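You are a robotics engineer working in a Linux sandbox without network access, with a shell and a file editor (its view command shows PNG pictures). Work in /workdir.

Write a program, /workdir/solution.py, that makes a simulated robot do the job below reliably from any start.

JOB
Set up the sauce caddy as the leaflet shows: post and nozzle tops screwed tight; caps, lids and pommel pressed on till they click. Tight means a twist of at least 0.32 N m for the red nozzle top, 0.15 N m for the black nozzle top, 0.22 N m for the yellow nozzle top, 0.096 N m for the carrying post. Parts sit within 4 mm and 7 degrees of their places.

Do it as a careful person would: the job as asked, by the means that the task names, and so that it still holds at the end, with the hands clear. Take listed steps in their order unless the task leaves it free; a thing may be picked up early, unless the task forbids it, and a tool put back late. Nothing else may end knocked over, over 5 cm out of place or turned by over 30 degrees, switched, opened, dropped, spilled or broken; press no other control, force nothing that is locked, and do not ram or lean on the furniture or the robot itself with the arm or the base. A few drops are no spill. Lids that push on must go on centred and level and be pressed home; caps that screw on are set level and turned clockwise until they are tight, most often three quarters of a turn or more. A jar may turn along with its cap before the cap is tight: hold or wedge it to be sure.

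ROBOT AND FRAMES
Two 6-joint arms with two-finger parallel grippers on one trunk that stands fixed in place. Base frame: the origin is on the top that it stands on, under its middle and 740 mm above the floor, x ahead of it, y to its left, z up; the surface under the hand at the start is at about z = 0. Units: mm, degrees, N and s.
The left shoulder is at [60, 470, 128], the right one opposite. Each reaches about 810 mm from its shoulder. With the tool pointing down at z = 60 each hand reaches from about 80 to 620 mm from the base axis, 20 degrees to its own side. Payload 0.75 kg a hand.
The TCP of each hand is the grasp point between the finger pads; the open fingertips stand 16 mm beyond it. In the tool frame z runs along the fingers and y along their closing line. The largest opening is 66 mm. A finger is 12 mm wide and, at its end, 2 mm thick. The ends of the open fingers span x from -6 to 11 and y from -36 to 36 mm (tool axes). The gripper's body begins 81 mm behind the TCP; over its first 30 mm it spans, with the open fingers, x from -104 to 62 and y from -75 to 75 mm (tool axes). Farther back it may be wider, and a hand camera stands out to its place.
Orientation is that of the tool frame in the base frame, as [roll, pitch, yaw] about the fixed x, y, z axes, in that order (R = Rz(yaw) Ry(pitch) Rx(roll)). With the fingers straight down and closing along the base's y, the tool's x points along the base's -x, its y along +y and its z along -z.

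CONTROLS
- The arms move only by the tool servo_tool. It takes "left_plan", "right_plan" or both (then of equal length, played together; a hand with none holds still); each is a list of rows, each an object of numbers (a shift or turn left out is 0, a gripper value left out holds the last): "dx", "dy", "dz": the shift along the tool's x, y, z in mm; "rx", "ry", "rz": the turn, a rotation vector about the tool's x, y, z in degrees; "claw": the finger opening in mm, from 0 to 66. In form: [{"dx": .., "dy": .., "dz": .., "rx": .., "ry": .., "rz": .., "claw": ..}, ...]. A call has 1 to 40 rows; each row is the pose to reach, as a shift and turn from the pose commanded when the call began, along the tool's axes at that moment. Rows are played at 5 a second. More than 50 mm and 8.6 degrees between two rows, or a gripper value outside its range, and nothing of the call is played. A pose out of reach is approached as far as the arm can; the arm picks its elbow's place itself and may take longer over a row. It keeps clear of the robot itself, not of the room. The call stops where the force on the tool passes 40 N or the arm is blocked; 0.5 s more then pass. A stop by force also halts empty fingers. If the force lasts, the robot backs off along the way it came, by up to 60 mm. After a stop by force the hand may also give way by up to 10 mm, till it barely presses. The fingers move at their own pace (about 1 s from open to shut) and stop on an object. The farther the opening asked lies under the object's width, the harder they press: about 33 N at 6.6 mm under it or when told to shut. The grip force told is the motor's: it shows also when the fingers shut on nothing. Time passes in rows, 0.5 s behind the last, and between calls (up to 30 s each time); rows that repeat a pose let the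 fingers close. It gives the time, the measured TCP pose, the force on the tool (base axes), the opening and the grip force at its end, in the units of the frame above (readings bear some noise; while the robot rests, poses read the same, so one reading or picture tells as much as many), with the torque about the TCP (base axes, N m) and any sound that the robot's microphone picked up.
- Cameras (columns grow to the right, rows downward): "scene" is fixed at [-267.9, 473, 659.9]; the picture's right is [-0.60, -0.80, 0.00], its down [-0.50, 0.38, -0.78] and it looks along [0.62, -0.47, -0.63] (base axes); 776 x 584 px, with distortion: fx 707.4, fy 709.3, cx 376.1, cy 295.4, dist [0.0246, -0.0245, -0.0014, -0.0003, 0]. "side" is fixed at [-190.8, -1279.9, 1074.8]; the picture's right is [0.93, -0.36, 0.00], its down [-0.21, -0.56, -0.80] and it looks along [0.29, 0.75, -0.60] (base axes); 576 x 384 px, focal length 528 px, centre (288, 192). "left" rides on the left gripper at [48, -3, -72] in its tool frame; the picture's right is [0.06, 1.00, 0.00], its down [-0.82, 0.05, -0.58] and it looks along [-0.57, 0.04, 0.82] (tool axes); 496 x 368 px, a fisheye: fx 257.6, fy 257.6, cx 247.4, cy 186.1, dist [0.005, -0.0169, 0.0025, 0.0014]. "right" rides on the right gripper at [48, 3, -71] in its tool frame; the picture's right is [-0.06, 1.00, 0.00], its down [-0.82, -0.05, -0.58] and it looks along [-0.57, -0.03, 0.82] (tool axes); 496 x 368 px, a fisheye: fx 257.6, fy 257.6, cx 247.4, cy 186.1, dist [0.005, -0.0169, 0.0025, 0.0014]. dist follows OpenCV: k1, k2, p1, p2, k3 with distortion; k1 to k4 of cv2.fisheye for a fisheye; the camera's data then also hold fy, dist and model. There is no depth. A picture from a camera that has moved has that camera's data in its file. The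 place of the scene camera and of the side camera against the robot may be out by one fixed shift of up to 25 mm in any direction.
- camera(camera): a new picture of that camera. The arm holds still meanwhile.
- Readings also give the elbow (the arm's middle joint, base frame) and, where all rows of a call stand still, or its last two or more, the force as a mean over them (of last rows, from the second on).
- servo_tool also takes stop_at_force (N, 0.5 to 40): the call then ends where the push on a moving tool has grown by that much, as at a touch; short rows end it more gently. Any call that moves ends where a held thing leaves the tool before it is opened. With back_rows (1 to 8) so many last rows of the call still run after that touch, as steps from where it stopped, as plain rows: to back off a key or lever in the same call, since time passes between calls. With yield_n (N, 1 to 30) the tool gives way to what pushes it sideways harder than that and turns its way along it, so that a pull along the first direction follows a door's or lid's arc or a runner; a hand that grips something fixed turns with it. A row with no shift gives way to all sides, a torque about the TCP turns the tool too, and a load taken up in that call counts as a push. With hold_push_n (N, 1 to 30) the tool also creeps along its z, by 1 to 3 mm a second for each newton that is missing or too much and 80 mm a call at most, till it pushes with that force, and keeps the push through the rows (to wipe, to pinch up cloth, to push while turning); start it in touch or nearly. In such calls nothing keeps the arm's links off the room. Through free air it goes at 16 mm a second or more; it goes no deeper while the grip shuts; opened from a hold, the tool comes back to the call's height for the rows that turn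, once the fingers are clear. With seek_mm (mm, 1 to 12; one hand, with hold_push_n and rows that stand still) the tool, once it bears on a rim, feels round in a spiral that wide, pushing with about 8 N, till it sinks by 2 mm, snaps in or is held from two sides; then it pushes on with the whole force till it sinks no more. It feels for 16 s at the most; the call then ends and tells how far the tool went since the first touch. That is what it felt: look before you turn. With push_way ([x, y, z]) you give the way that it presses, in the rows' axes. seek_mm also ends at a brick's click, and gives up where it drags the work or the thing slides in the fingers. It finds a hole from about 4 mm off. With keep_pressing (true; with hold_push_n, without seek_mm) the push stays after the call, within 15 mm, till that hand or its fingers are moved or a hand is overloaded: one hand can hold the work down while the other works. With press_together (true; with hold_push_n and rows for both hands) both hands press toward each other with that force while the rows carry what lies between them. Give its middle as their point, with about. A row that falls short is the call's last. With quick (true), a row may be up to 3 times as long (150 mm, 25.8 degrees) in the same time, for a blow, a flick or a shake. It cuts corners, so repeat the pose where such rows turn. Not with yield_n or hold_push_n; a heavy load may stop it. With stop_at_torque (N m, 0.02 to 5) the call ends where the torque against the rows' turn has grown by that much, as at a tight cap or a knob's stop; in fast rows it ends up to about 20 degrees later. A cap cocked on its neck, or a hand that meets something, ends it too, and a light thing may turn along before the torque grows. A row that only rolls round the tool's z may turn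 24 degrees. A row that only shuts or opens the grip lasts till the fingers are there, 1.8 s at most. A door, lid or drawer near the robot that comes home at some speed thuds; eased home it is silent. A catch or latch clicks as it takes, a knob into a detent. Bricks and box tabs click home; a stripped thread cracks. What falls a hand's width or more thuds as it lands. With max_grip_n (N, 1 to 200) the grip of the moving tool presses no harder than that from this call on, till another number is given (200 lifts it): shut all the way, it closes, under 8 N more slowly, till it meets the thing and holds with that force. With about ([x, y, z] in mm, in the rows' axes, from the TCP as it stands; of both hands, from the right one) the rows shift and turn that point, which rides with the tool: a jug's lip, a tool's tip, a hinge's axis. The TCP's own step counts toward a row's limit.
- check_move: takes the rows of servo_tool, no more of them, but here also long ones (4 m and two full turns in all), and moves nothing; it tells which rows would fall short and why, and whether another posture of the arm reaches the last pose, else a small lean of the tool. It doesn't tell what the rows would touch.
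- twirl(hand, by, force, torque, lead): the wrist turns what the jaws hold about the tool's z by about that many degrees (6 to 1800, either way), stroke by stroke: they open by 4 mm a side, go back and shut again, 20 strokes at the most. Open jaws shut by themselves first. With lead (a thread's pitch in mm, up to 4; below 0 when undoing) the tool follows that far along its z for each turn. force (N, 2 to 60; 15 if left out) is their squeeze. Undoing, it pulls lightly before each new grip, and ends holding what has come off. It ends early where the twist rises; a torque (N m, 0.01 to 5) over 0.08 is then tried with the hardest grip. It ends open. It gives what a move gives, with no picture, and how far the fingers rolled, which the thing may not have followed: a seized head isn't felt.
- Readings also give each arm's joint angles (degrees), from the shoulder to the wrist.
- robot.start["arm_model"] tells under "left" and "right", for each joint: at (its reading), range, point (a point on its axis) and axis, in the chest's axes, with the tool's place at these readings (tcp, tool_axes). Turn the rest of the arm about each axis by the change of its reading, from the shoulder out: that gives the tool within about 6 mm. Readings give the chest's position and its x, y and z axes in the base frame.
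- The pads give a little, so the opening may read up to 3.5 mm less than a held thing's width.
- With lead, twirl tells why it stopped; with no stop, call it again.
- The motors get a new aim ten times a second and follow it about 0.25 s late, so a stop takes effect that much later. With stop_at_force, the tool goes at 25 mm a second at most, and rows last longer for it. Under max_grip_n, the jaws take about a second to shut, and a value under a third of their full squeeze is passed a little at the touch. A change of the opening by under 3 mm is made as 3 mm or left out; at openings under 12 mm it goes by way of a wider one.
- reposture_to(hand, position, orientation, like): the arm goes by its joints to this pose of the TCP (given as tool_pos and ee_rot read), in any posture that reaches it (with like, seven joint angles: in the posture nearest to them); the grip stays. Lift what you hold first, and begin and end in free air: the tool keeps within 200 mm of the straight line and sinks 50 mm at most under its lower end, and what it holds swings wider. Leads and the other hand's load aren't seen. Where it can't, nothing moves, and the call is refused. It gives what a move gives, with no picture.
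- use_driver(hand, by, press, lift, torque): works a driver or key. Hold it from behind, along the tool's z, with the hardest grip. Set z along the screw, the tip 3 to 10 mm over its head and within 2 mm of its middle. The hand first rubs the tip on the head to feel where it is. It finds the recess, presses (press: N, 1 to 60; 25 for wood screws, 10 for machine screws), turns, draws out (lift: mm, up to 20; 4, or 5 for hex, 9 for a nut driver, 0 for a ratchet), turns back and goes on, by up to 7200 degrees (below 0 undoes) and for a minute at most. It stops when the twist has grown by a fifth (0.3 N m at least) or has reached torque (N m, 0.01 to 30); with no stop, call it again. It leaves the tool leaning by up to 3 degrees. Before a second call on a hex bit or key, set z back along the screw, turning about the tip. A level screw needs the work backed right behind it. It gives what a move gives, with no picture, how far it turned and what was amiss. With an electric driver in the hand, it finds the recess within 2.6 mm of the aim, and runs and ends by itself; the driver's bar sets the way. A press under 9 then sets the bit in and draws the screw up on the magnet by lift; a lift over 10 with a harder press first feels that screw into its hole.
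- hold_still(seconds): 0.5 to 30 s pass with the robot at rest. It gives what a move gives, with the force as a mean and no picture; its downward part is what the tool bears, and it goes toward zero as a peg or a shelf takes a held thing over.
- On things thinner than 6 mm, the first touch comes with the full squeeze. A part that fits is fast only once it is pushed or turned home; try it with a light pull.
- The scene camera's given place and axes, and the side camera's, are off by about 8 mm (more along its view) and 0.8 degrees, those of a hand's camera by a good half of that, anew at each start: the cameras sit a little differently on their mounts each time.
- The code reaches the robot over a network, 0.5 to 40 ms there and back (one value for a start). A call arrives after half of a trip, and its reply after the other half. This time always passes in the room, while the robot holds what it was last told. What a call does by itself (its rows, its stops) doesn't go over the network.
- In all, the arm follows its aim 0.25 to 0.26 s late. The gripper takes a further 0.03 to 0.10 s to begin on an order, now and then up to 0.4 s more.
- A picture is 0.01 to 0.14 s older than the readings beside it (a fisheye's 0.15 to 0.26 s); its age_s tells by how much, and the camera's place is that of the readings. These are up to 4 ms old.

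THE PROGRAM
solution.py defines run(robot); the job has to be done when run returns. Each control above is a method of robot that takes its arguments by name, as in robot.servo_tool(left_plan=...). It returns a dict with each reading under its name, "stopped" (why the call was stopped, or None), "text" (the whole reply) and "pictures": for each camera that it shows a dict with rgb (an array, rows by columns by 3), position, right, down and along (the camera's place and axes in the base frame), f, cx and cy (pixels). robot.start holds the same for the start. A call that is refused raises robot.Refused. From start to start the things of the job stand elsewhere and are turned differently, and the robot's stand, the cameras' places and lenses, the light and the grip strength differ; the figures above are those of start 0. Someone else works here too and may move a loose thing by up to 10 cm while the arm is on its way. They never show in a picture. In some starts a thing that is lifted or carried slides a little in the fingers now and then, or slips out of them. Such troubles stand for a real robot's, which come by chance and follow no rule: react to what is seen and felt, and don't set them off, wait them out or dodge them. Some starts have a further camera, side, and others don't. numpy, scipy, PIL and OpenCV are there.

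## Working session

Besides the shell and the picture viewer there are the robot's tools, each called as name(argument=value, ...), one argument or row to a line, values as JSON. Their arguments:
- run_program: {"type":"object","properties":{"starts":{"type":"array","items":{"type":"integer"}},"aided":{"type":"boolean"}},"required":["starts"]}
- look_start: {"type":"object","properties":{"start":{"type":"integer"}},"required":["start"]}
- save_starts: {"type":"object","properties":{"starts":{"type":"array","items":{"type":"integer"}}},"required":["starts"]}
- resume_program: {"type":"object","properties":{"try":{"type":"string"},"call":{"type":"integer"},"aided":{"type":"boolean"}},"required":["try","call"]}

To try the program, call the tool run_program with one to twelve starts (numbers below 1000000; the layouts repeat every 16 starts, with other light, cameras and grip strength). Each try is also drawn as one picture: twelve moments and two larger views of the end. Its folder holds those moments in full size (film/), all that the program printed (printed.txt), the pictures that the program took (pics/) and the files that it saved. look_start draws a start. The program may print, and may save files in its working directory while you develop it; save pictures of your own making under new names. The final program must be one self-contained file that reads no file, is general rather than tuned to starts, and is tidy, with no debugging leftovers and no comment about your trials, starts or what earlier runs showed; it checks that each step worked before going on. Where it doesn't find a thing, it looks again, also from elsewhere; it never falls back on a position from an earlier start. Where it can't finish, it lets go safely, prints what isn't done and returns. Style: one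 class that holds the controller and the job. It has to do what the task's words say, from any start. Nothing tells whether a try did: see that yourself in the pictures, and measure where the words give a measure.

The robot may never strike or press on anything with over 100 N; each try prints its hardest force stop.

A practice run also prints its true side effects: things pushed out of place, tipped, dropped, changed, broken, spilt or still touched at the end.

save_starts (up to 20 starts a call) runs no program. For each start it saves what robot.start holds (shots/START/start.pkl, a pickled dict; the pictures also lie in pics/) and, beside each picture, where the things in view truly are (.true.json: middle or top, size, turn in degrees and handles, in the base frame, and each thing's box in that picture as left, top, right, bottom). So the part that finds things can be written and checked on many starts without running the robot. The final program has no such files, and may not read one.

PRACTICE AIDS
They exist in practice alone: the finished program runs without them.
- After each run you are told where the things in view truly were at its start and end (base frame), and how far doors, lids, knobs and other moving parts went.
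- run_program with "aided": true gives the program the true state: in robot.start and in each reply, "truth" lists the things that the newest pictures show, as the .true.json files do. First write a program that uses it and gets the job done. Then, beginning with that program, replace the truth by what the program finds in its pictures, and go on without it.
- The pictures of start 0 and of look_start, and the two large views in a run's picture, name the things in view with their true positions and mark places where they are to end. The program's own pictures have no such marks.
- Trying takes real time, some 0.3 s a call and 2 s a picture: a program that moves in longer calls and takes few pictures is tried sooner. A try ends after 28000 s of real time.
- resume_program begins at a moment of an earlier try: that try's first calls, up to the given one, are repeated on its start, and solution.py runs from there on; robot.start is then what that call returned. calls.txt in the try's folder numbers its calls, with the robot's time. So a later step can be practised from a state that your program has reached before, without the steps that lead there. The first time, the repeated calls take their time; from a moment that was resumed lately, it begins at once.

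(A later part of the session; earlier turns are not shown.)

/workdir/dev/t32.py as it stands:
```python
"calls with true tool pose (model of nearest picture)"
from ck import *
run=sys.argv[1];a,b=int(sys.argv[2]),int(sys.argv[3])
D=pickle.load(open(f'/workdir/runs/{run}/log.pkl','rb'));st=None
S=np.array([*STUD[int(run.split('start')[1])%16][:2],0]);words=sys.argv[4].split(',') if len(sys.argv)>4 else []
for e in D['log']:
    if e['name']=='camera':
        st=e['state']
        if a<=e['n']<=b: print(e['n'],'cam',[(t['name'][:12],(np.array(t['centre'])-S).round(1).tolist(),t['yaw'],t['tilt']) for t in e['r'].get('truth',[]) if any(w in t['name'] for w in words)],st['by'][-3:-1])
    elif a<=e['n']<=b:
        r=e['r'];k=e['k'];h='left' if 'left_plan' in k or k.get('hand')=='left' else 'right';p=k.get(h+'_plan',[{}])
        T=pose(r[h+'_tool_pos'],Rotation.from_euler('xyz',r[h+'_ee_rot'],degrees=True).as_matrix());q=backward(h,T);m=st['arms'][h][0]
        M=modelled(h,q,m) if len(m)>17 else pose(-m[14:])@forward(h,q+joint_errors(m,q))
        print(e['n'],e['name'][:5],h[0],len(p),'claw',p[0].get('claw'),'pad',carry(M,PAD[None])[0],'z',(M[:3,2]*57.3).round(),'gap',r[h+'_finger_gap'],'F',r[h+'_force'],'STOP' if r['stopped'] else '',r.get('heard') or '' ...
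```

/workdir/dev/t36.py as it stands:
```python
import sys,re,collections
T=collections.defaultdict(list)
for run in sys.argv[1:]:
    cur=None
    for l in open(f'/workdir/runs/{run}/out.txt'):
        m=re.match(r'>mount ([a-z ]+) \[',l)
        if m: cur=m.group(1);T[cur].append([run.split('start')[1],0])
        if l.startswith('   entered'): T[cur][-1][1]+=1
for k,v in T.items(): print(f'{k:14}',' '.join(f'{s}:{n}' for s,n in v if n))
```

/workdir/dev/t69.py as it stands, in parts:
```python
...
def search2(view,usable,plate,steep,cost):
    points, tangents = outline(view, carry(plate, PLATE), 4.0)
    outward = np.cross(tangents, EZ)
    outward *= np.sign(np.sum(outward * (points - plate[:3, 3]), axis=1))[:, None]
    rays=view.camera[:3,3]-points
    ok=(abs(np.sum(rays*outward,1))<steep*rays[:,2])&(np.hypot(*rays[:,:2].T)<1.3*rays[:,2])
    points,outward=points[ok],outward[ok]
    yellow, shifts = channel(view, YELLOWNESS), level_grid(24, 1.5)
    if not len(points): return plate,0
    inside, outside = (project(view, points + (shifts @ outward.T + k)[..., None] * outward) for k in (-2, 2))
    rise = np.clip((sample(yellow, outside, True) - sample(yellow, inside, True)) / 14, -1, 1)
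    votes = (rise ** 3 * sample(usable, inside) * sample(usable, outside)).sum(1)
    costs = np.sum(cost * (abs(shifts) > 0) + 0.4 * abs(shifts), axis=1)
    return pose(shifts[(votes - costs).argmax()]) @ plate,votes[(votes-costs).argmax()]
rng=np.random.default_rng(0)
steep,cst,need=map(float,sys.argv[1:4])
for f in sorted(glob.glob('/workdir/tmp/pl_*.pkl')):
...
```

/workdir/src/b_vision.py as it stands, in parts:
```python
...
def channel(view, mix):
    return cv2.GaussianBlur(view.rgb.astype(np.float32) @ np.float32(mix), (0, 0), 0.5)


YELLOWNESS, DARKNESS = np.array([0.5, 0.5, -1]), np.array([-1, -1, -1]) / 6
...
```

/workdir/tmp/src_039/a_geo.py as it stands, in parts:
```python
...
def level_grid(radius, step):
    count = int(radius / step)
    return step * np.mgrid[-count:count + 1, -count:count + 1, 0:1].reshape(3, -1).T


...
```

View /workdir/tmp/a.png

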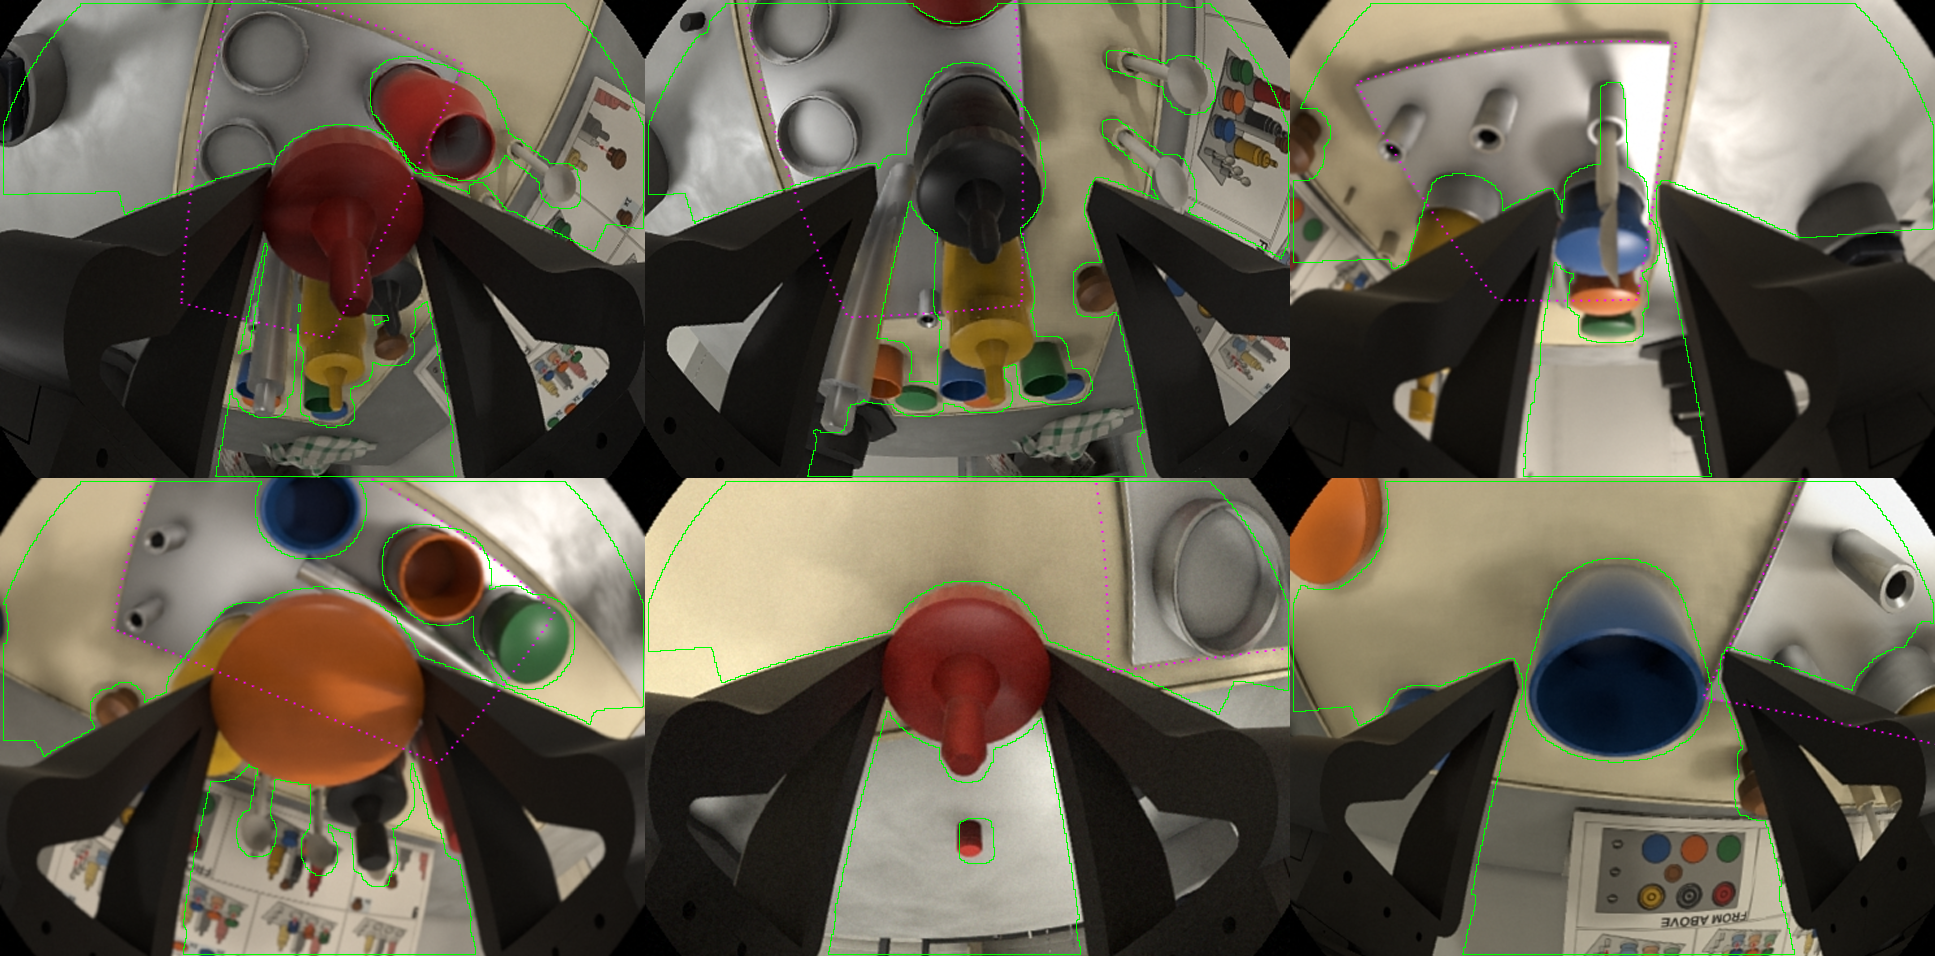

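```bash
cd /workdir/dev; export OMP_NUM_THREADS=1 OPENBLAS_NUM_THREADS=1; sed -n 17,22p ../src/b_vision.py; sed -n 44,49p ../src/b_vision.py; sed -n '/^def find_edges/,/^def finger_outline/p' ../src/b_vision.py; python - <<'EOF'
s=open('t69.py').read()
s=s.replace("ok=(abs(np.sum(rays*outward,1))<steep*rays[:,2])&","ok=(np.sum(rays*outward,1)<steep*rays[:,2])&")
s=s.replace("yellow, shifts = channel(view, YELLOWNESS), level_grid(24, 1.5)","yellow, shifts = channel(view, YELLOWNESS)*(150/(channel(view,np.ones(3)/3)+20) if NORM else 1), level_grid(24, 1.5)")
s=s.replace("steep,cst,need=map(float,sys.argv[1:4])","steep,cst,need,NORM=map(float,sys.argv[1:5])")
open('t69.py','w').write(s)
EOF
python t69.py 0.2 4 8 1 > /workdir/tmp/o1.txt & python t69.py 0.2 4 8 0 > /workdir/tmp/o2.txt; wait; cat /workdir/tmp/o1.txt /workdir/tmp/o2.txt
```

```text
TRAY = block((-99.8, -385.0, 2.6), (189.9, 394.7, 11.6))
PLATE = block((-84.7, -146.6, 14), (84.7, 156.7, 14))
TRAY_FLOOR, PLATE_TOP = 9.0, 15.0

# Each kind of part: its convex pieces as (radius, height) profiles.
PROFILES = {
    'blue': ((-1, 0, 1), (195, 245), (0.12, 1), (20, 190)),
    'black': ((-1 / 6, -1 / 6, -1 / 6), (-60, 300), (0, 0.5), (0, 92)),
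    'grey': ((0.2, 0.2, 0.4), (-60, 300), (0, 0.3), (60, 999))}
TRAY_COLOUR = np.array([210.0, 198.0, 160.0])


def find_edges(view, points, tangents, image, usable, reach, contrast, either=False):
    """Looks across an outline for the place where the image falls off, or either falls or rises.

    Gives the points whose edge was found, how far outside it lies in pixels, and by how many
    pixels a shift of the point would move it outward.
    """
    if not len(points):
        return np.zeros((0, 3)), np.zeros(0), np.zeros((0, 3))
    pixels = project(view, points)
    slopes = np.stack([project(view, points + 0.05 * e) - pixels for e in np.eye(3)], -1) / 0.05
    normals = unit((slopes @ tangents[..., None])[..., 0])[:, ::-1] * [1, -1]
    steps = np.arange(-reach - 2, reach + 2.01, 0.5)
    across = pixels[:, None] + steps[:, None] * normals[:, None]
    kernel = np.array([[1, 1, 1, 0.6, 0, -0.6, -1, -1, -1]]) / 3.6
    fall = cv2.filter2D(sample(image, across, True), -1, kernel)[:, 4:-4]
    seen = sample(usable, across) > 0
    fall, steps = (abs(fall) if either else fall) * (seen[:, :-8] & seen[:, 8:]), steps[4:-4]
    peak = np.zeros_like(fall, bool)
    peak[:, 1:-1] = (fall[:, 1:-1] >= fall[:, :-2]) & (fall[:, 1:-1] >= fall[:, 2:])
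    best = np.argmax(peak * fall * np.exp(-0.35 * (steps / reach) ** 2), 1).clip(1, len(steps) - 2)
    rows = np.arange(len(best))
    a, b, c = (fall[rows, best + k] for k in (-1, 0, 1))
    offsets = steps[best] + 0.25 * np.clip((a - c) / (a - 2 * b + c - 1e-9), -2, 2)
    found = peak[rows, best] & (b > contrast) & (a > 0) & (c > 0)
    return points[found], offsets[found], (normals[:, None] @ slopes)[found, 0]


def edge_equations(edges, pivot, spread):
    """Robust normal equations for the twist about pivot that lays outlines on their edges."""
    points, offsets, slopes = (np.concatenate(column) for column in zip(*edges))
    jacobian = np.hstack([slopes, np.radians(np.cross(points - pivot, slopes))])
    trust = 1 / (1 + (offsets / spread) ** 2) ** 2
    weighted = jacobian.T * trust / spread ** 2
    return weighted @ jacobian, weighted @ offsets, int((abs(offsets) < 1).sum())


def channel(view, mix):
    return cv2.GaussianBlur(view.rgb.astype(np.float32) @ np.float32(mix), (0, 0), 0.5)


YELLOWNESS, DARKNESS = np.array([0.5, 0.5, -1]), np.array([-1, -1, -1]) / 6


def finger_outline(gap):
_039_start17.pkl err pct [0.6 1.1 2.6] {'skip': 34, 'stay': 26, 'ok': 67, 'wrong': 1} 
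_039_start19.pkl err pct [0.5 1.1 3.4] {'skip': 50, 'stay': 26, 'ok': 64} 358:[-4.5 -3. ] 433:[ 0. -3.]
_039_start20.pkl err pct [0.4 0.8 6.3] {'skip': 70, 'stay': 63, 'ok': 144, 'wrong': 1} 403:[ 0. -6.]
_039_start21.pkl err pct [0.4 0.9 2.5] {'skip': 49, 'stay': 38, 'ok': 66} 143:[ 0. -3.] 545:[3. 0.]
_039_start24.pkl err pct [0.3 0.7 2.2] {'skip': 67, 'ok': 140, 'stay': 53, 'wrong': 1} 903:[ 0. -3.] 942:[0. 3.]
_039_start26.pkl err pct [0.3 0.7 1.1] {'skip': 41, 'ok': 59, 'stay': 23} 436:[0.  4.5]
_039_start30.pkl err pct [0.5 1.3 1.8] {'skip': 48, 'ok': 142, 'stay': 47, 'wrong': 7} 902:[-3.  0.]
_039_start32.pkl err pct [0.6 1.1 2. ] {'skip': 105, 'stay': 93, 'ok': 235, 'wrong': 4} 345:[  4.5 -12. ] 793:[3. 0.] 1236:[0. 3.]
_039_start17.pkl err pct [0.6 1.1 2.6] {'skip': 34, 'stay': 25, 'ok': 68, 'wrong': 1} 
_039_start19.pkl err pct [0.5 1.1 2.1] {'skip': 50, 'stay': 26, 'ok': 64} 358:[-3. -3.] 421:[ 0. -3.]
_039_start20.pkl err pct [0.4 0.8 6.4] {'skip': 75, 'stay': 56, 'ok': 142} 394:[3. 0.] 403:[ 0. -6.]
_039_start21.pkl err pct [0.4 0.9 2.5] {'skip': 49, 'stay': 33, 'ok': 70, 'wrong': 1} 143:[ 0. -3.] 545:[3. 0.]
_039_start24.pkl err pct [0.3 0.7 2. ] {'skip': 68, 'ok': 137, 'stay': 52, 'wrong': 3} 942:[0. 3.]
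_039_start26.pkl err pct [0.4 0.7 1.1] {'skip': 40, 'ok': 59, 'stay': 23, 'wrong': 2} 436:[0.  4.5]
_039_start30.pkl err pct [0.4 1.1 1.7] {'skip': 57, 'ok': 134, 'wrong': 6, 'stay': 38} 
_039_start32.pkl err pct [0.6 1.1 2. ] {'skip': 103, 'stay': 95, 'ok': 235, 'wrong': 6} 345:[  3.  -10.5] 529:[0. 3.]
```

```bash
cd /workdir/dev; cat ed.py; sed -n '/def search_plate/,/^def fit_camera/p' ../src/b_vision.py | head -3; cat harness.py
```

```text
def sub(p,a,b):
    s=open(p).read();assert s.count(a)>=1,(p,a);open(p,'w').write(s.replace(a,b))
def between(p,a,b,new):
    s=open(p).read();i=s.index(a);j=s.index(b,i) if b else len(s);open(p,'w').write(s[:i]+new+s[j:])
G,V,S,M,H,J=['/workdir/src/'+f for f in('a_geo.py','b_vision.py','c_sense.py','d_move.py','e_job.py','f_steps.py')]
def search_plate(view, usable, plate):
    """The plate's pose after the level shift that lays its outline best on the picture."""
    points, tangents = outline(view, carry(plate, PLATE), 4.0)
import sys,pickle,time,os,traceback,copy
import numpy as np
np.set_printoptions(suppress=True,linewidth=170,precision=1)
def snapshot(c):
    return dict(parts={k:(p.frame,p.in_hand,p.done) for k,p in c.parts.items()},arms={h:(a.model.copy(),a.held and a.held.name) for h,a in c.arms.items()},gains=dict(c.gains),plate=c.plate,by=[f.name for f in traceback.extract_stack() if '/src/' in f.filename or 'solution' in f.filename])
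def truth(c,*words):
    for e in c.robot.log[::-1]:
        if e['name']=='camera':
            return [(t['name'][:9],np.round(t['centre'],1).tolist(),t['yaw'],t['tilt']) for t in e['r'].get('truth',[]) if any(w in t['name'] for w in words)]
class Spy:
    "robot wrapper that logs"
    def __init__(s,r,n=0): s.r=r;s.start=r.start;s.Refused=r.Refused;s.log=[];s.n=n;s.c=None
    def __getattr__(s,name):
        f=getattr(s.r,name)
        def g(**k):
            r=f(**k);s.n+=1
            s.log.append(dict(n=s.n,name=name,k=k,r=r,last=s.c.now if s.c is not None and name=='camera' else None,state=snapshot(s.c) if s.c is not None and name=='camera' else None))
            t=[l for l in r['text'].split('\n') if not l.startswith(('left_','right_','chest','clock','stops so')) and 'joints allow' not in l] if name!='camera' else []
            if t: print(f'   [{s.n} {name}]',' | '.join(t)[:420])
            return r
        return g
def mark(c,name):
    d={k:v for k,v in vars(c).items() if k!='robot'}
    pickle.dump((c.robot.n,d),open(f'ck_{name}.pkl','wb'));print(f'MARK {name} call {c.robot.n} t={c.now["clock"]}')
def begin(cls,robot,ck=None):
    sys.stdout=open('out.txt','w',buffering=1)
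    s=Spy(robot);c=cls(s);s.c=c
    if ck:
        s.n,d=pickle.load(open(ck,'rb'));P=c.parts;vars(c).update(d);upgrade(c,P)
        for a in c.arms.values(): vars(a).setdefault('way',np.zeros(6));vars(a).setdefault('parked',True);vars(a).setdefault('busy',False)
        if 'left_tool_pos' in robot.start: c.now=robot.start
    return c
def end(c): pickle.dump(dict(start=c.robot.start,log=c.robot.log),open('log.pkl','wb'));mark(c,'end')
def guard(c,f):
    try: f()
    except Exception: traceback.print_exc(file=sys.stdout)
    end(c)
def st(c,h,tag=''):
    M=c.tool(h);print(tag,h[0],'tcp',M[:3,3],'z',(M[:3,2]*57.3).round(1)[:2],'gap',c.gap(h),'grip',c.now[h+'_grip_force'],'F',c.now[h+'_force'],'M',c.now[h+'_moment'],'t',c.now['clock'])
def sideview(c,h,target,dist,yaws,leans,minclear=6):
    "tool pose whose camera has target ~18 deg above its axis"
    import e_job as J
    best=None
    for l in leans:
        for y in yaws:
            R=J.facing(y,l);T=J.pose(np.array(target,float)-R@(c.arms[h].mount[:3,3]+dist*J.unit(np.array([-.25,0,1]))),R)
            q=c.joints_for(h,T)
            if J.joint_room(q)>0 and c.clearance(h,q[None],66)[0]>minclear: print('sideview',y,l);return T

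def short(v):
    from types import SimpleNamespace as N
    if isinstance(v,N): return getattr(v,'name',None) or ('view' if hasattr(v,'rgb') else '{'+' '.join(f'{k}={short(x)}' for k,x in vars(v).items())+'}')
    if isinstance(v,np.ndarray):
        if v.shape==(4,4): return f'<{v[:3,3]} z{(v[:3,2]*57.3).round(1)}>'
        return str(v.round(2)) if v.size<10 else f'arr{v.shape}'
    if isinstance(v,(tuple,list)): return '('+','.join(short(x) for x in v[:6])+')'
    if isinstance(v,float): return f'{v:.2f}'
    return str(v)
def trace(cls,names):
    "subclass that prints calls and results"
    class T(cls): pass
    depth=[0]
    def wrap(n):
        f=getattr(cls,n)
        def g(s,*a,**k):
            pre='  '*depth[0];depth[0]+=1;n0=s.robot.n
            big=n in('take','mount','survey','recover')
            if big: print(pre+f'>{n}',*[short(x) for x in a],f'[{n0}] t={s.now["clock"]}')
            try: r=f(s,*a,**k)
            except Exception as e: print(pre+f'!{n}',*[short(x) for x in a][:1],repr(e),f'[{s.robot.n}]');raise
            finally: depth[0]-=1
            extra=''
            for x in a:
                if hasattr(x,'kind') and n in('refit','inspect','find','sight'): extra=('%.2f '%x.score if n=='refit' else '')+short(x.frame)
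            if n=='check_hold': extra=short(s.arms[a[0]].held.in_hand)
            if n=='look': r_=f'agree {r.agree}'
            else: r_=short(r)
            print(pre+f'{n}',*[short(x) for x in a][:1],'->',r_,extra,f'[{s.robot.n}]')
            return r
        setattr(T,n,g)
    for n in names.split():
        if hasattr(cls,n): wrap(n)
    return T

def upgrade(c,P):
    "old checkpoints -> current part list"
    old=c.parts
    if 'brown pommel' in old:
        old['pommel']=old.pop('brown pommel');old['first spoon'],old['third spoon']=old['third spoon'],old['first spoon']
        for k,p in P.items():
            p.frame=old[k].frame
            if p.place is not None and np.hypot(*(p.frame[:2,3]-p.place[:2]))<6 or p.kind=='nozzle' and p.frame[2,3]>100: p.placed=p.done=True
        c.parts=P
    else:
        for k,p in P.items():
            for a,v in vars(p).items(): vars(old[k]).setdefault(a,v)
            old[k].colour,old[k].place=p.colour,p.place

NAMES='mount take refit check_hold hand_over righting inspect find set_down sight reach_round recover put_aside press_from_above'
def whole(Job,robot,ck=None):
    class X(Job):
        def mount(s,p):
            Job.mount(s,p);mark(s,p.name.replace(' ','_'))
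        def survey(s):
            if ck: return
            Job.survey(s);mark(s,'survey')
            for p in s.parts.values(): print('  ',p.name,short(p.frame))
        def recover(s,p):
            mark(s,f'trouble{s.robot.n}');Job.recover(s,p)
    c=begin(trace(X,NAMES),robot,ck)
    guard(c,lambda:print('LEFT OVER',c.work() or c.finish(),'plate',short(c.plate),heading_(c.plate)))
def heading_(f): return round(float(np.degrees(np.arctan2(f[1,0],f[0,0]))),2)
```

```bash
cd /workdir; sed -n 20,36p src/b_vision.py
```

```text
# Each kind of part: its convex pieces as (radius, height) profiles.
PROFILES = {
    'post': [[(9, 0), (9, 158)], [(4.7, 158), (4.7, 170), (3.7, 171)]],
    'bottle': [[(22, 0), (23.8, 1.5), (23.8, 90), (16.3, 98.6)], [(15.8, 98), (15.8, 114)]],
    'nozzle': [[(19.6, 0), (19.9, 14.7), (18.2, 16)], [(7.9, 15.3), (3.8, 27.8)],
               [(3.8, 27.8), (3.8, 40.6), (2.4, 44)]],
    'cap': [[(6, 0), (7, 1), (7, 16.8), (5.9, 17.7)]],
    'pot': [[(24.6, 0), (24.9, 44)]],
    'lid': [[(28.2, 0), (28.5, 10.6), (26.7, 12)]],
    'spoon': [[(3.7, 0), (3.7, 70)], [(2, 67.5), (7.4, 71.5), (11, 80), (11, 88), (7.4, 96.5), (2, 101)]],
    'pommel': [[(12.8, 0), (12.8, 14)], [(13, 14), (18.7, 18.3), (18.9, 27.7), (13.3, 32.8)]]}
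BODIES = {kind: [lathe(*piece) for piece in pieces] for kind, pieces in PROFILES.items()}
BODIES['spoon'][1][:, 0] = BODIES['spoon'][1][:, 0] / 3 - 1.5
HEIGHT = {kind: pieces[-1][-1][1] for kind, pieces in PROFILES.items()}
RADIUS = {kind: max(r for piece in pieces for r, _ in piece) for kind, pieces in PROFILES.items()}
```

```bash
cd /workdir; grep -n -E "post|entered|down" runs/039_start30/out.txt | head -40 | cut -c1-200; python dev/t36.py 039_start30 039_start17 039_start18 039_start19 039_start20 039_start21 039_start22 039_start24 039_start25 039_start26 039_start32 2>&1 | cut -c1-220
```

```text
2:   post <[150. -55.   9.] z[ 0.   0.  57.3]>
31:set_down left -> None  [45]
40:set_down left -> None  [58]
52:set_down left -> None  [77]
64:set_down left -> None  [96]
66:>mount post [96] t=164.2
67:  >take post {cost=4.13 hand=right grip=<[ -1.2  -1.2 118.4] z[  8.4   8.4 -56. ]> gap=40.00 goal=<[ 0.  0. 18.] z[-0.   0.  57.3]>} [96] t=164.2
68:    refit post -> True 0.26 <[149.6 -54.8   9.2] z[-0.1  0.  57.3]> [99]
69:    refit post -> True 0.59 <[151.1 -53.7   9.2] z[-0.3 -0.  57.3]> [101]
70:  take post -> True  [104]
72:   entered [0. 0. 0.] [ 0.5 -0.3 15.7] [ 2.8  7.1 13.3]
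73:   entered [-0.8  0.8  0. ] [-0.5  0.4 16. ] [ 3.3  7.8 13.1]
74:   entered [-1.7 -1.7  0. ] [-1.4 -1.5 17.9] [ 0.4 -0.1  3.4]
75:   down [0.6 1.  1.2]
76:  reach_round post -> right  [125]
77:!mount post Trouble('the post is not between the fingers') [130]
78:post: the post is not between the fingers
79:>recover post [130] t=206.8
81:  sight post -> 0.18 <[ 0.2  0.7 20. ] z[ 0.   0.  57.3]> [134]
82:  !find post Trouble('the post is nowhere to be seen') [162]
83:!recover post Trouble('the post is nowhere to be seen') [162]
84:post: the post is nowhere to be seen
85:>recover post [162] t=263.6
87:  !find post Trouble('the post is nowhere to be seen') [191]
88:!recover post Trouble('the post is nowhere to be seen') [191]
89:post: the post is nowhere to be seen
90:>recover post [191] t=327.6
92:  !find post Trouble('the post is nowhere to be seen') [219]
93:!recover post Trouble('the post is nowhere to be seen') [219]
94:post: the post is nowhere to be seen
95:>recover post [219] t=390.5
97:  !find post Trouble('the post is nowhere to be seen') [248]
98:!recover post Trouble('the post is nowhere to be seen') [248]
99:post: the post is nowhere to be seen
100:>recover post [248] t=450.3
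102:  !find post Trouble('the post is nowhere to be seen') [276]
103:!recover post Trouble('the post is nowhere to be seen') [276]
104:post: the post is nowhere to be seen
114:   entered [0. 0. 0.] [ 0.8 -2.1 35.2] [ 0.2  0.8 20.5]
115:   down [-0.3  0.6  0.4]
Traceback (most recent call last):
  File "/workdir/dev/t36.py", line 5, in <module>
    for l in open(f'/workdir/runs/{run}/out.txt'):
             ~~~~^^^^^^^^^^^^^^^^^^^^^^^^^^^^^^^^
FileNotFoundError: [Errno 2] No such file or directory: '/workdir/runs/039_start22/out.txt'
```

```bash
cd /workdir; ls runs | grep -E "^03[789]"; for r in runs/03[789]_*; do echo -n "$r: "; sed -n '/^>mount post/,/MARK post/p' $r/out.txt | grep -E "check_hold|entered|down " | head -8 | sed -E 's/ +/ /g; s/entered//; s/check_hold//' | tr '\n' '|' | cut -c1-330; echo; done; python dev/t32.py 039_start30 104 124 post 2>&1 | cut -c1-170
```

```text
037_start0
037_start12
037_start14
037_start15
037_start3
037_start6
037_start7
037_start9
038_start16
038_start22
038_start25
038_start28
039_start17
039_start18
039_start19
039_start20
039_start21
039_start24
039_start26
039_start27
039_start29
039_start30
039_start31
039_start32
runs/037_start0:   right -> 0.57 <[ 2.6 -0.1 117.6] z[ -1.2 0.1 -57.3]> [150]|  [0. 0. 0.] [ 1.1 -0.6 3. ]| down [0.4 0.7 2.8]|

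runs/037_start12:   right -> 0.59 <[ 27.4 0.9 116.8] z[-12.8 -0.4 -55.8]> [113]|  [0. 0. 0.] [-0.3 0.4 3.2]| down [0.4 1. 1.5]|

runs/037_start14:   right -> 0.75 <[ 25.3 1.3 115.5] z[-12.3 -0.3 -56. ]> [80]|  [0. 0. 0.] [-0.5 -0.5 5. ]| down [0.6 1.1 3.4]|

runs/037_start15:   right -> 0.68 <[ 1.1 0.4 118.4] z[ -0.3 -0.2 -57.3]> [169]|  [0. 0. 0.] [-0.3 -0.8 1.2]| down [0.1 0.6 1.2]|

runs/037_start3:   right -> 0.60 <[ 1.1 0.6 120.1] z[ 0.1 -0.2 -57.3]> [219]|  [0. 0. 0.] [ 0.8 -0.5 1.4]| down [-0.6 0.1 0. ]|

runs/037_start6:   right -> 0.58 <[ 21.9 0. 118.1] z[-11.9 0.1 -56. ]> [150]|  [0. 0. 0.] [-1.1 0.8 3.1]| down [ 0.2 -0.2 -1. ]|

runs/037_start7:   right -> 0.70 <[ 3.2 -0.6 117.5] z[ -1.2 0.3 -57.3]> [62]|  [0. 0. 0.] [ 0.4 -0.6 1.8]| down [0.1 0.3 1.8]|

runs/037_start9:   right -> 0.69 <[ 23.6 -0.4 115.9] z[-11.9 0.1 -56.1]> [113]|  [0. 0. 0.] [-0.3 0.7 3.4]| down [0.3 0.9 2.2]|

runs/038_start16:   right -> 0.56 <[ 1.3 1. 117.1] z[ 0.2 -0.5 -57.3]> [105]|  [0. 0. 0.] [-0. 0.4 17.4] [0.5 0.6 3.8]| down [ 0.7 -0.3 1.6]|

runs/038_start22:   right -> 0.55 <[ 23.5 0.7 119.3] z[-12. -0.4 -56. ]> [118]|  [0. 0. 0.] [ 0.3 -0.5 17.6] [ 0.1 -0. 1.4]| down [ 0.1 1.6 -2.1]|

runs/038_start25:   right -> 0.62 <[ 28.7 -0. 116.1] z[-14. -0.1 -55.6]> [127]|  [0. 0. 0.] [-0. 0.2 14.9] [-0.2 -0.3 4.1]| down [1.5 0.5 2. ]|

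runs/038_start28:   right -> 0.66 <[ 22.6 -0.5 117.7] z[-10.6 0.2 -56.3]> [123]|  [0. 0. 0.] [-0.1 -0.3 15. ] [ 0.9 -0. 3.6]| down [0.8 0.3 2.4]|

runs/039_start17:   right -> 0.61 <[ 4.3 0.1 118.5] z[ -0.8 0. -57.3]> [125]|  [0. 0. 0.] [ 0.3 0.1 17.4] [1. 1.4 6.5]|  [-0.8 -0.8 0. ] [-0.8 -0.4 15.5] [0.4 1.3 5.1]| down [2.4 0.2 2.5]|

runs/039_start18:   right -> 0.53 <[ -2.1 -0.1 119.4] z[ 1.6 0.1 -57.3]> [130]|  [0. 0. 0.] [ 0.3 -0.5 15.8] [0.5 1.6 4.2]| down [-1. -1. 1.1]|

runs/039_start19:   right -> 0.49 <[ -3.6 0.7 118.7] z[ 2.2 -0.3 -57.3]> [140]|  [0. 0. 0.] [-0.2 -1. 18.5] [ 1.5 -0.7 4.6]| down [-1.2 1.4 1.9]|

runs/039_start20:   right -> 0.55 <[ -0.4 1.3 115.7] z[ 0.2 -0.7 -57.3]> [144]|  [0. 0. 0.] [ 0.5 -0. 17. ] [0.3 0.1 3.6]| down [0. 0.7 1.1]|

runs/039_start21:   right -> 0.60 <[ 0.2 0.6 123.1] z[ 0.1 -0.3 -57.3]> [80]|  [0. 0. 0.] [-0.9 0.2 16.7] [1.3 1.9 4.5]| down [ 0. -0. -0.6]|

runs/039_start24:   right -> 0.58 <[ 2.4 -0.2 121.5] z[ -0.3 0.1 -57.3]> [173]|  [0. 0. 0.] [-0.3 -0.3 14.8] [-0.5 0.1 4.4]| down [ 0. -1. 0.9]|

runs/039_start26:   right -> 0.56 <[ 2.4 1.2 118.1] z[ -0.8 -0.6 -57.3]> [136]|  [0. 0. 0.] [-0.3 0.1 16.1] [0.3 0.3 2.5]| down [ 1.2 -0.6 1.1]|

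runs/039_start27:   right -> 0.66 <[ 18.2 -0.6 115.6] z[ -9.5 0.4 -56.5]> [83]|  [0. 0. 0.] [ 1.2 -0.7 16.2] [ 2. 2.3 12.5]|  [-0.8 0.8 0. ] [-0.4 1. 18. ] [ 2.4 4.8 12.4]|  [-1.7 -0.8 0. ] [-1.8 -1.4 14.5] [-0.1 2. 7.1]|  right -> 0.69 <[ 28.5 -0.5 112.8] z[-14.5 0.2 -55.4]> [107]|  [1.7 1.7 0. ] [ 2.3 2.2 14.3] [0.7 0.3 4.1]| down [-0.4 -0.5 3.

runs/039_start29:   right -> 0.63 <[ 0.9 0.6 118.6] z[ -0.3 -0.3 -57.3]> [118]|  [0. 0. 0.] [ 0.3 0.1 14.9] [ 1.3 4.2 10.2]|  [-0.8 0. 0. ] [-0.9 0. 15.9] [ 0.7 1.7 10.1]|  [ 1.7 -1.7 0. ] [ 1.4 -1.4 16.1] [ 0.8 1.2 10.3]|  right -> 0.43 <[ 0.9 0.6 118.6] z[ -0.3 -0.3 -57.3]> [132]|  [0.8 2.5 0. ] [ 0.7 2.9 16.5] [ 0.3 -0.3 3.3]| down [-0.3 -2.1 

runs/039_start30:   right -> 0.69 <[ 20.2 0.6 115.2] z[ -9.7 -0.4 -56.5]> [106]|  [0. 0. 0.] [ 0.5 -0.3 15.7] [ 2.8 7.1 13.3]|  [-0.8 0.8 0. ] [-0.5 0.4 16. ] [ 3.3 7.8 13.1]|  [-1.7 -1.7 0. ] [-1.4 -1.5 17.9] [ 0.4 -0.1 3.4]| down [0.6 1. 1.2]|  left -> 0.88 <[18.2 -0.1 82.5] z[-12. 0. -56.]> [288]|  [0. 0. 0.] [ 0.8 -2.1 35.2] [ 0.2 0.8 20.5]| 

runs/039_start31:   right -> 0.65 <[ 1.6 1.2 120.4] z[ -0.2 -0.7 -57.3]> [146]|  [0. 0. 0.] [-0.2 -0.3 14.5] [-0.3 -0.2 4.7]| down [0. 0.3 2.3]|

runs/039_start32:   right -> 0.55 <[ 1.1 1.2 121.8] z[ -0.3 -0.5 -57.3]> [108]|  [0. 0. 0.] [-0.1 -0.5 14.8] [0.7 0.6 5. ]| down [0.3 0.6 0.7]|

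104 servo r 4 claw None pad [151.3 -52.7 144.2] z [  8.   8. -56.] gap 16.8 F [-0.1, 0.6, -7.3]  
105 servo r 7 claw None pad [ -0.9   0.9 148.9] z [  6.  10. -56.] gap 16.8 F [3.2, 5.7, 3.4]  
106 cam [] ['size_up', 'look']
107 servo r 1 claw None pad [  1.3  -0.1 142.1] z [  5.   9. -56.] gap 16.8 F [-6.8, -14.1, -5.3]  
108 servo r 1 claw None pad [  1.1   2.1 140. ] z [  5.   8. -57.] gap 16.8 F [-6.6, -15.0, -5.2]  
109 servo r 1 claw None pad [  0.6   3.6 139.3] z [  5.   8. -56.] gap 16.8 F [7.4, 18.5, 1.8]  
110 servo r 1 claw None pad [  0.6   1.4 140.3] z [  5.   8. -56.] gap 16.8 F [8.0, 19.0, 1.6]  
111 servo r 4 claw None pad [  1.8   6.1 137.9] z [  6.  10. -56.] gap 16.8 F [5.3, 9.5, 15.2]  
112 servo r 2 claw None pad [  1.6   1.9 146.1] z [  5.   8. -56.] gap 16.8 F [-6.1, -13.4, -6.1]  
113 servo r 1 claw None pad [ -1.    3.9 143.4] z [  5.   9. -56.] gap 16.8 F [0.4, -0.8, 2.6]  
114 servo r 1 claw None pad [ -0.6   2.2 140.1] z [  5.   8. -56.] gap 16.8 F [-1.9, -2.7, 0.7]  
115 servo r 1 claw None pad [ -0.7   1.4 140.1] z [  5.   8. -57.] gap 16.8 F [4.0, 8.1, -1.8]  
116 servo r 1 claw None pad [ -0.5   1.8 140.4] z [  5.   8. -56.] gap 16.8 F [4.7, 9.1, -0.6]  
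117 servo r 1 claw None pad [ -0.4   2.3 140.6] z [  5.   8. -56.] gap 16.8 F [2.3, 5.6, -1.8]  
118 servo r 4 claw None pad [  1.6   7.5 137.7] z [  6.  10. -56.] gap 16.8 F [4.3, 10.7, 15.9]  
119 servo r 2 claw None pad [ -0.4   2.7 148.3] z [  5.   8. -56.] gap 16.8 F [-0.7, -1.9, -7.5]  
120 servo r 1 claw None pad [ -1.8   1.1 138.5] z [  5.   8. -56.] gap 16.8 F [8.0, 18.0, 1.6]  
121 servo r 1 claw None pad [ -1.2  -0.1 142.5] z [  5.   8. -56.] gap 16.8 F [5.0, 11.3, -2.5]  
122 servo r 4 claw None pad [ -1.2   0.4 128. ] z [  5.   8. -56.] gap 16.8 F [2.0, 1.8, 4.2]  
123 servo r 3 claw None pad [ -0.7   1.1 125.8] z [  5.   8. -56.] gap 16.8 F [0.1, 2.0, 3.8]  
124 servo r 4 claw 40.0 pad [ -0.5   1.4 125.6] z [  6.   8. -56.] gap 39.8 F [-0.9, -2.7, 0.5]  
```

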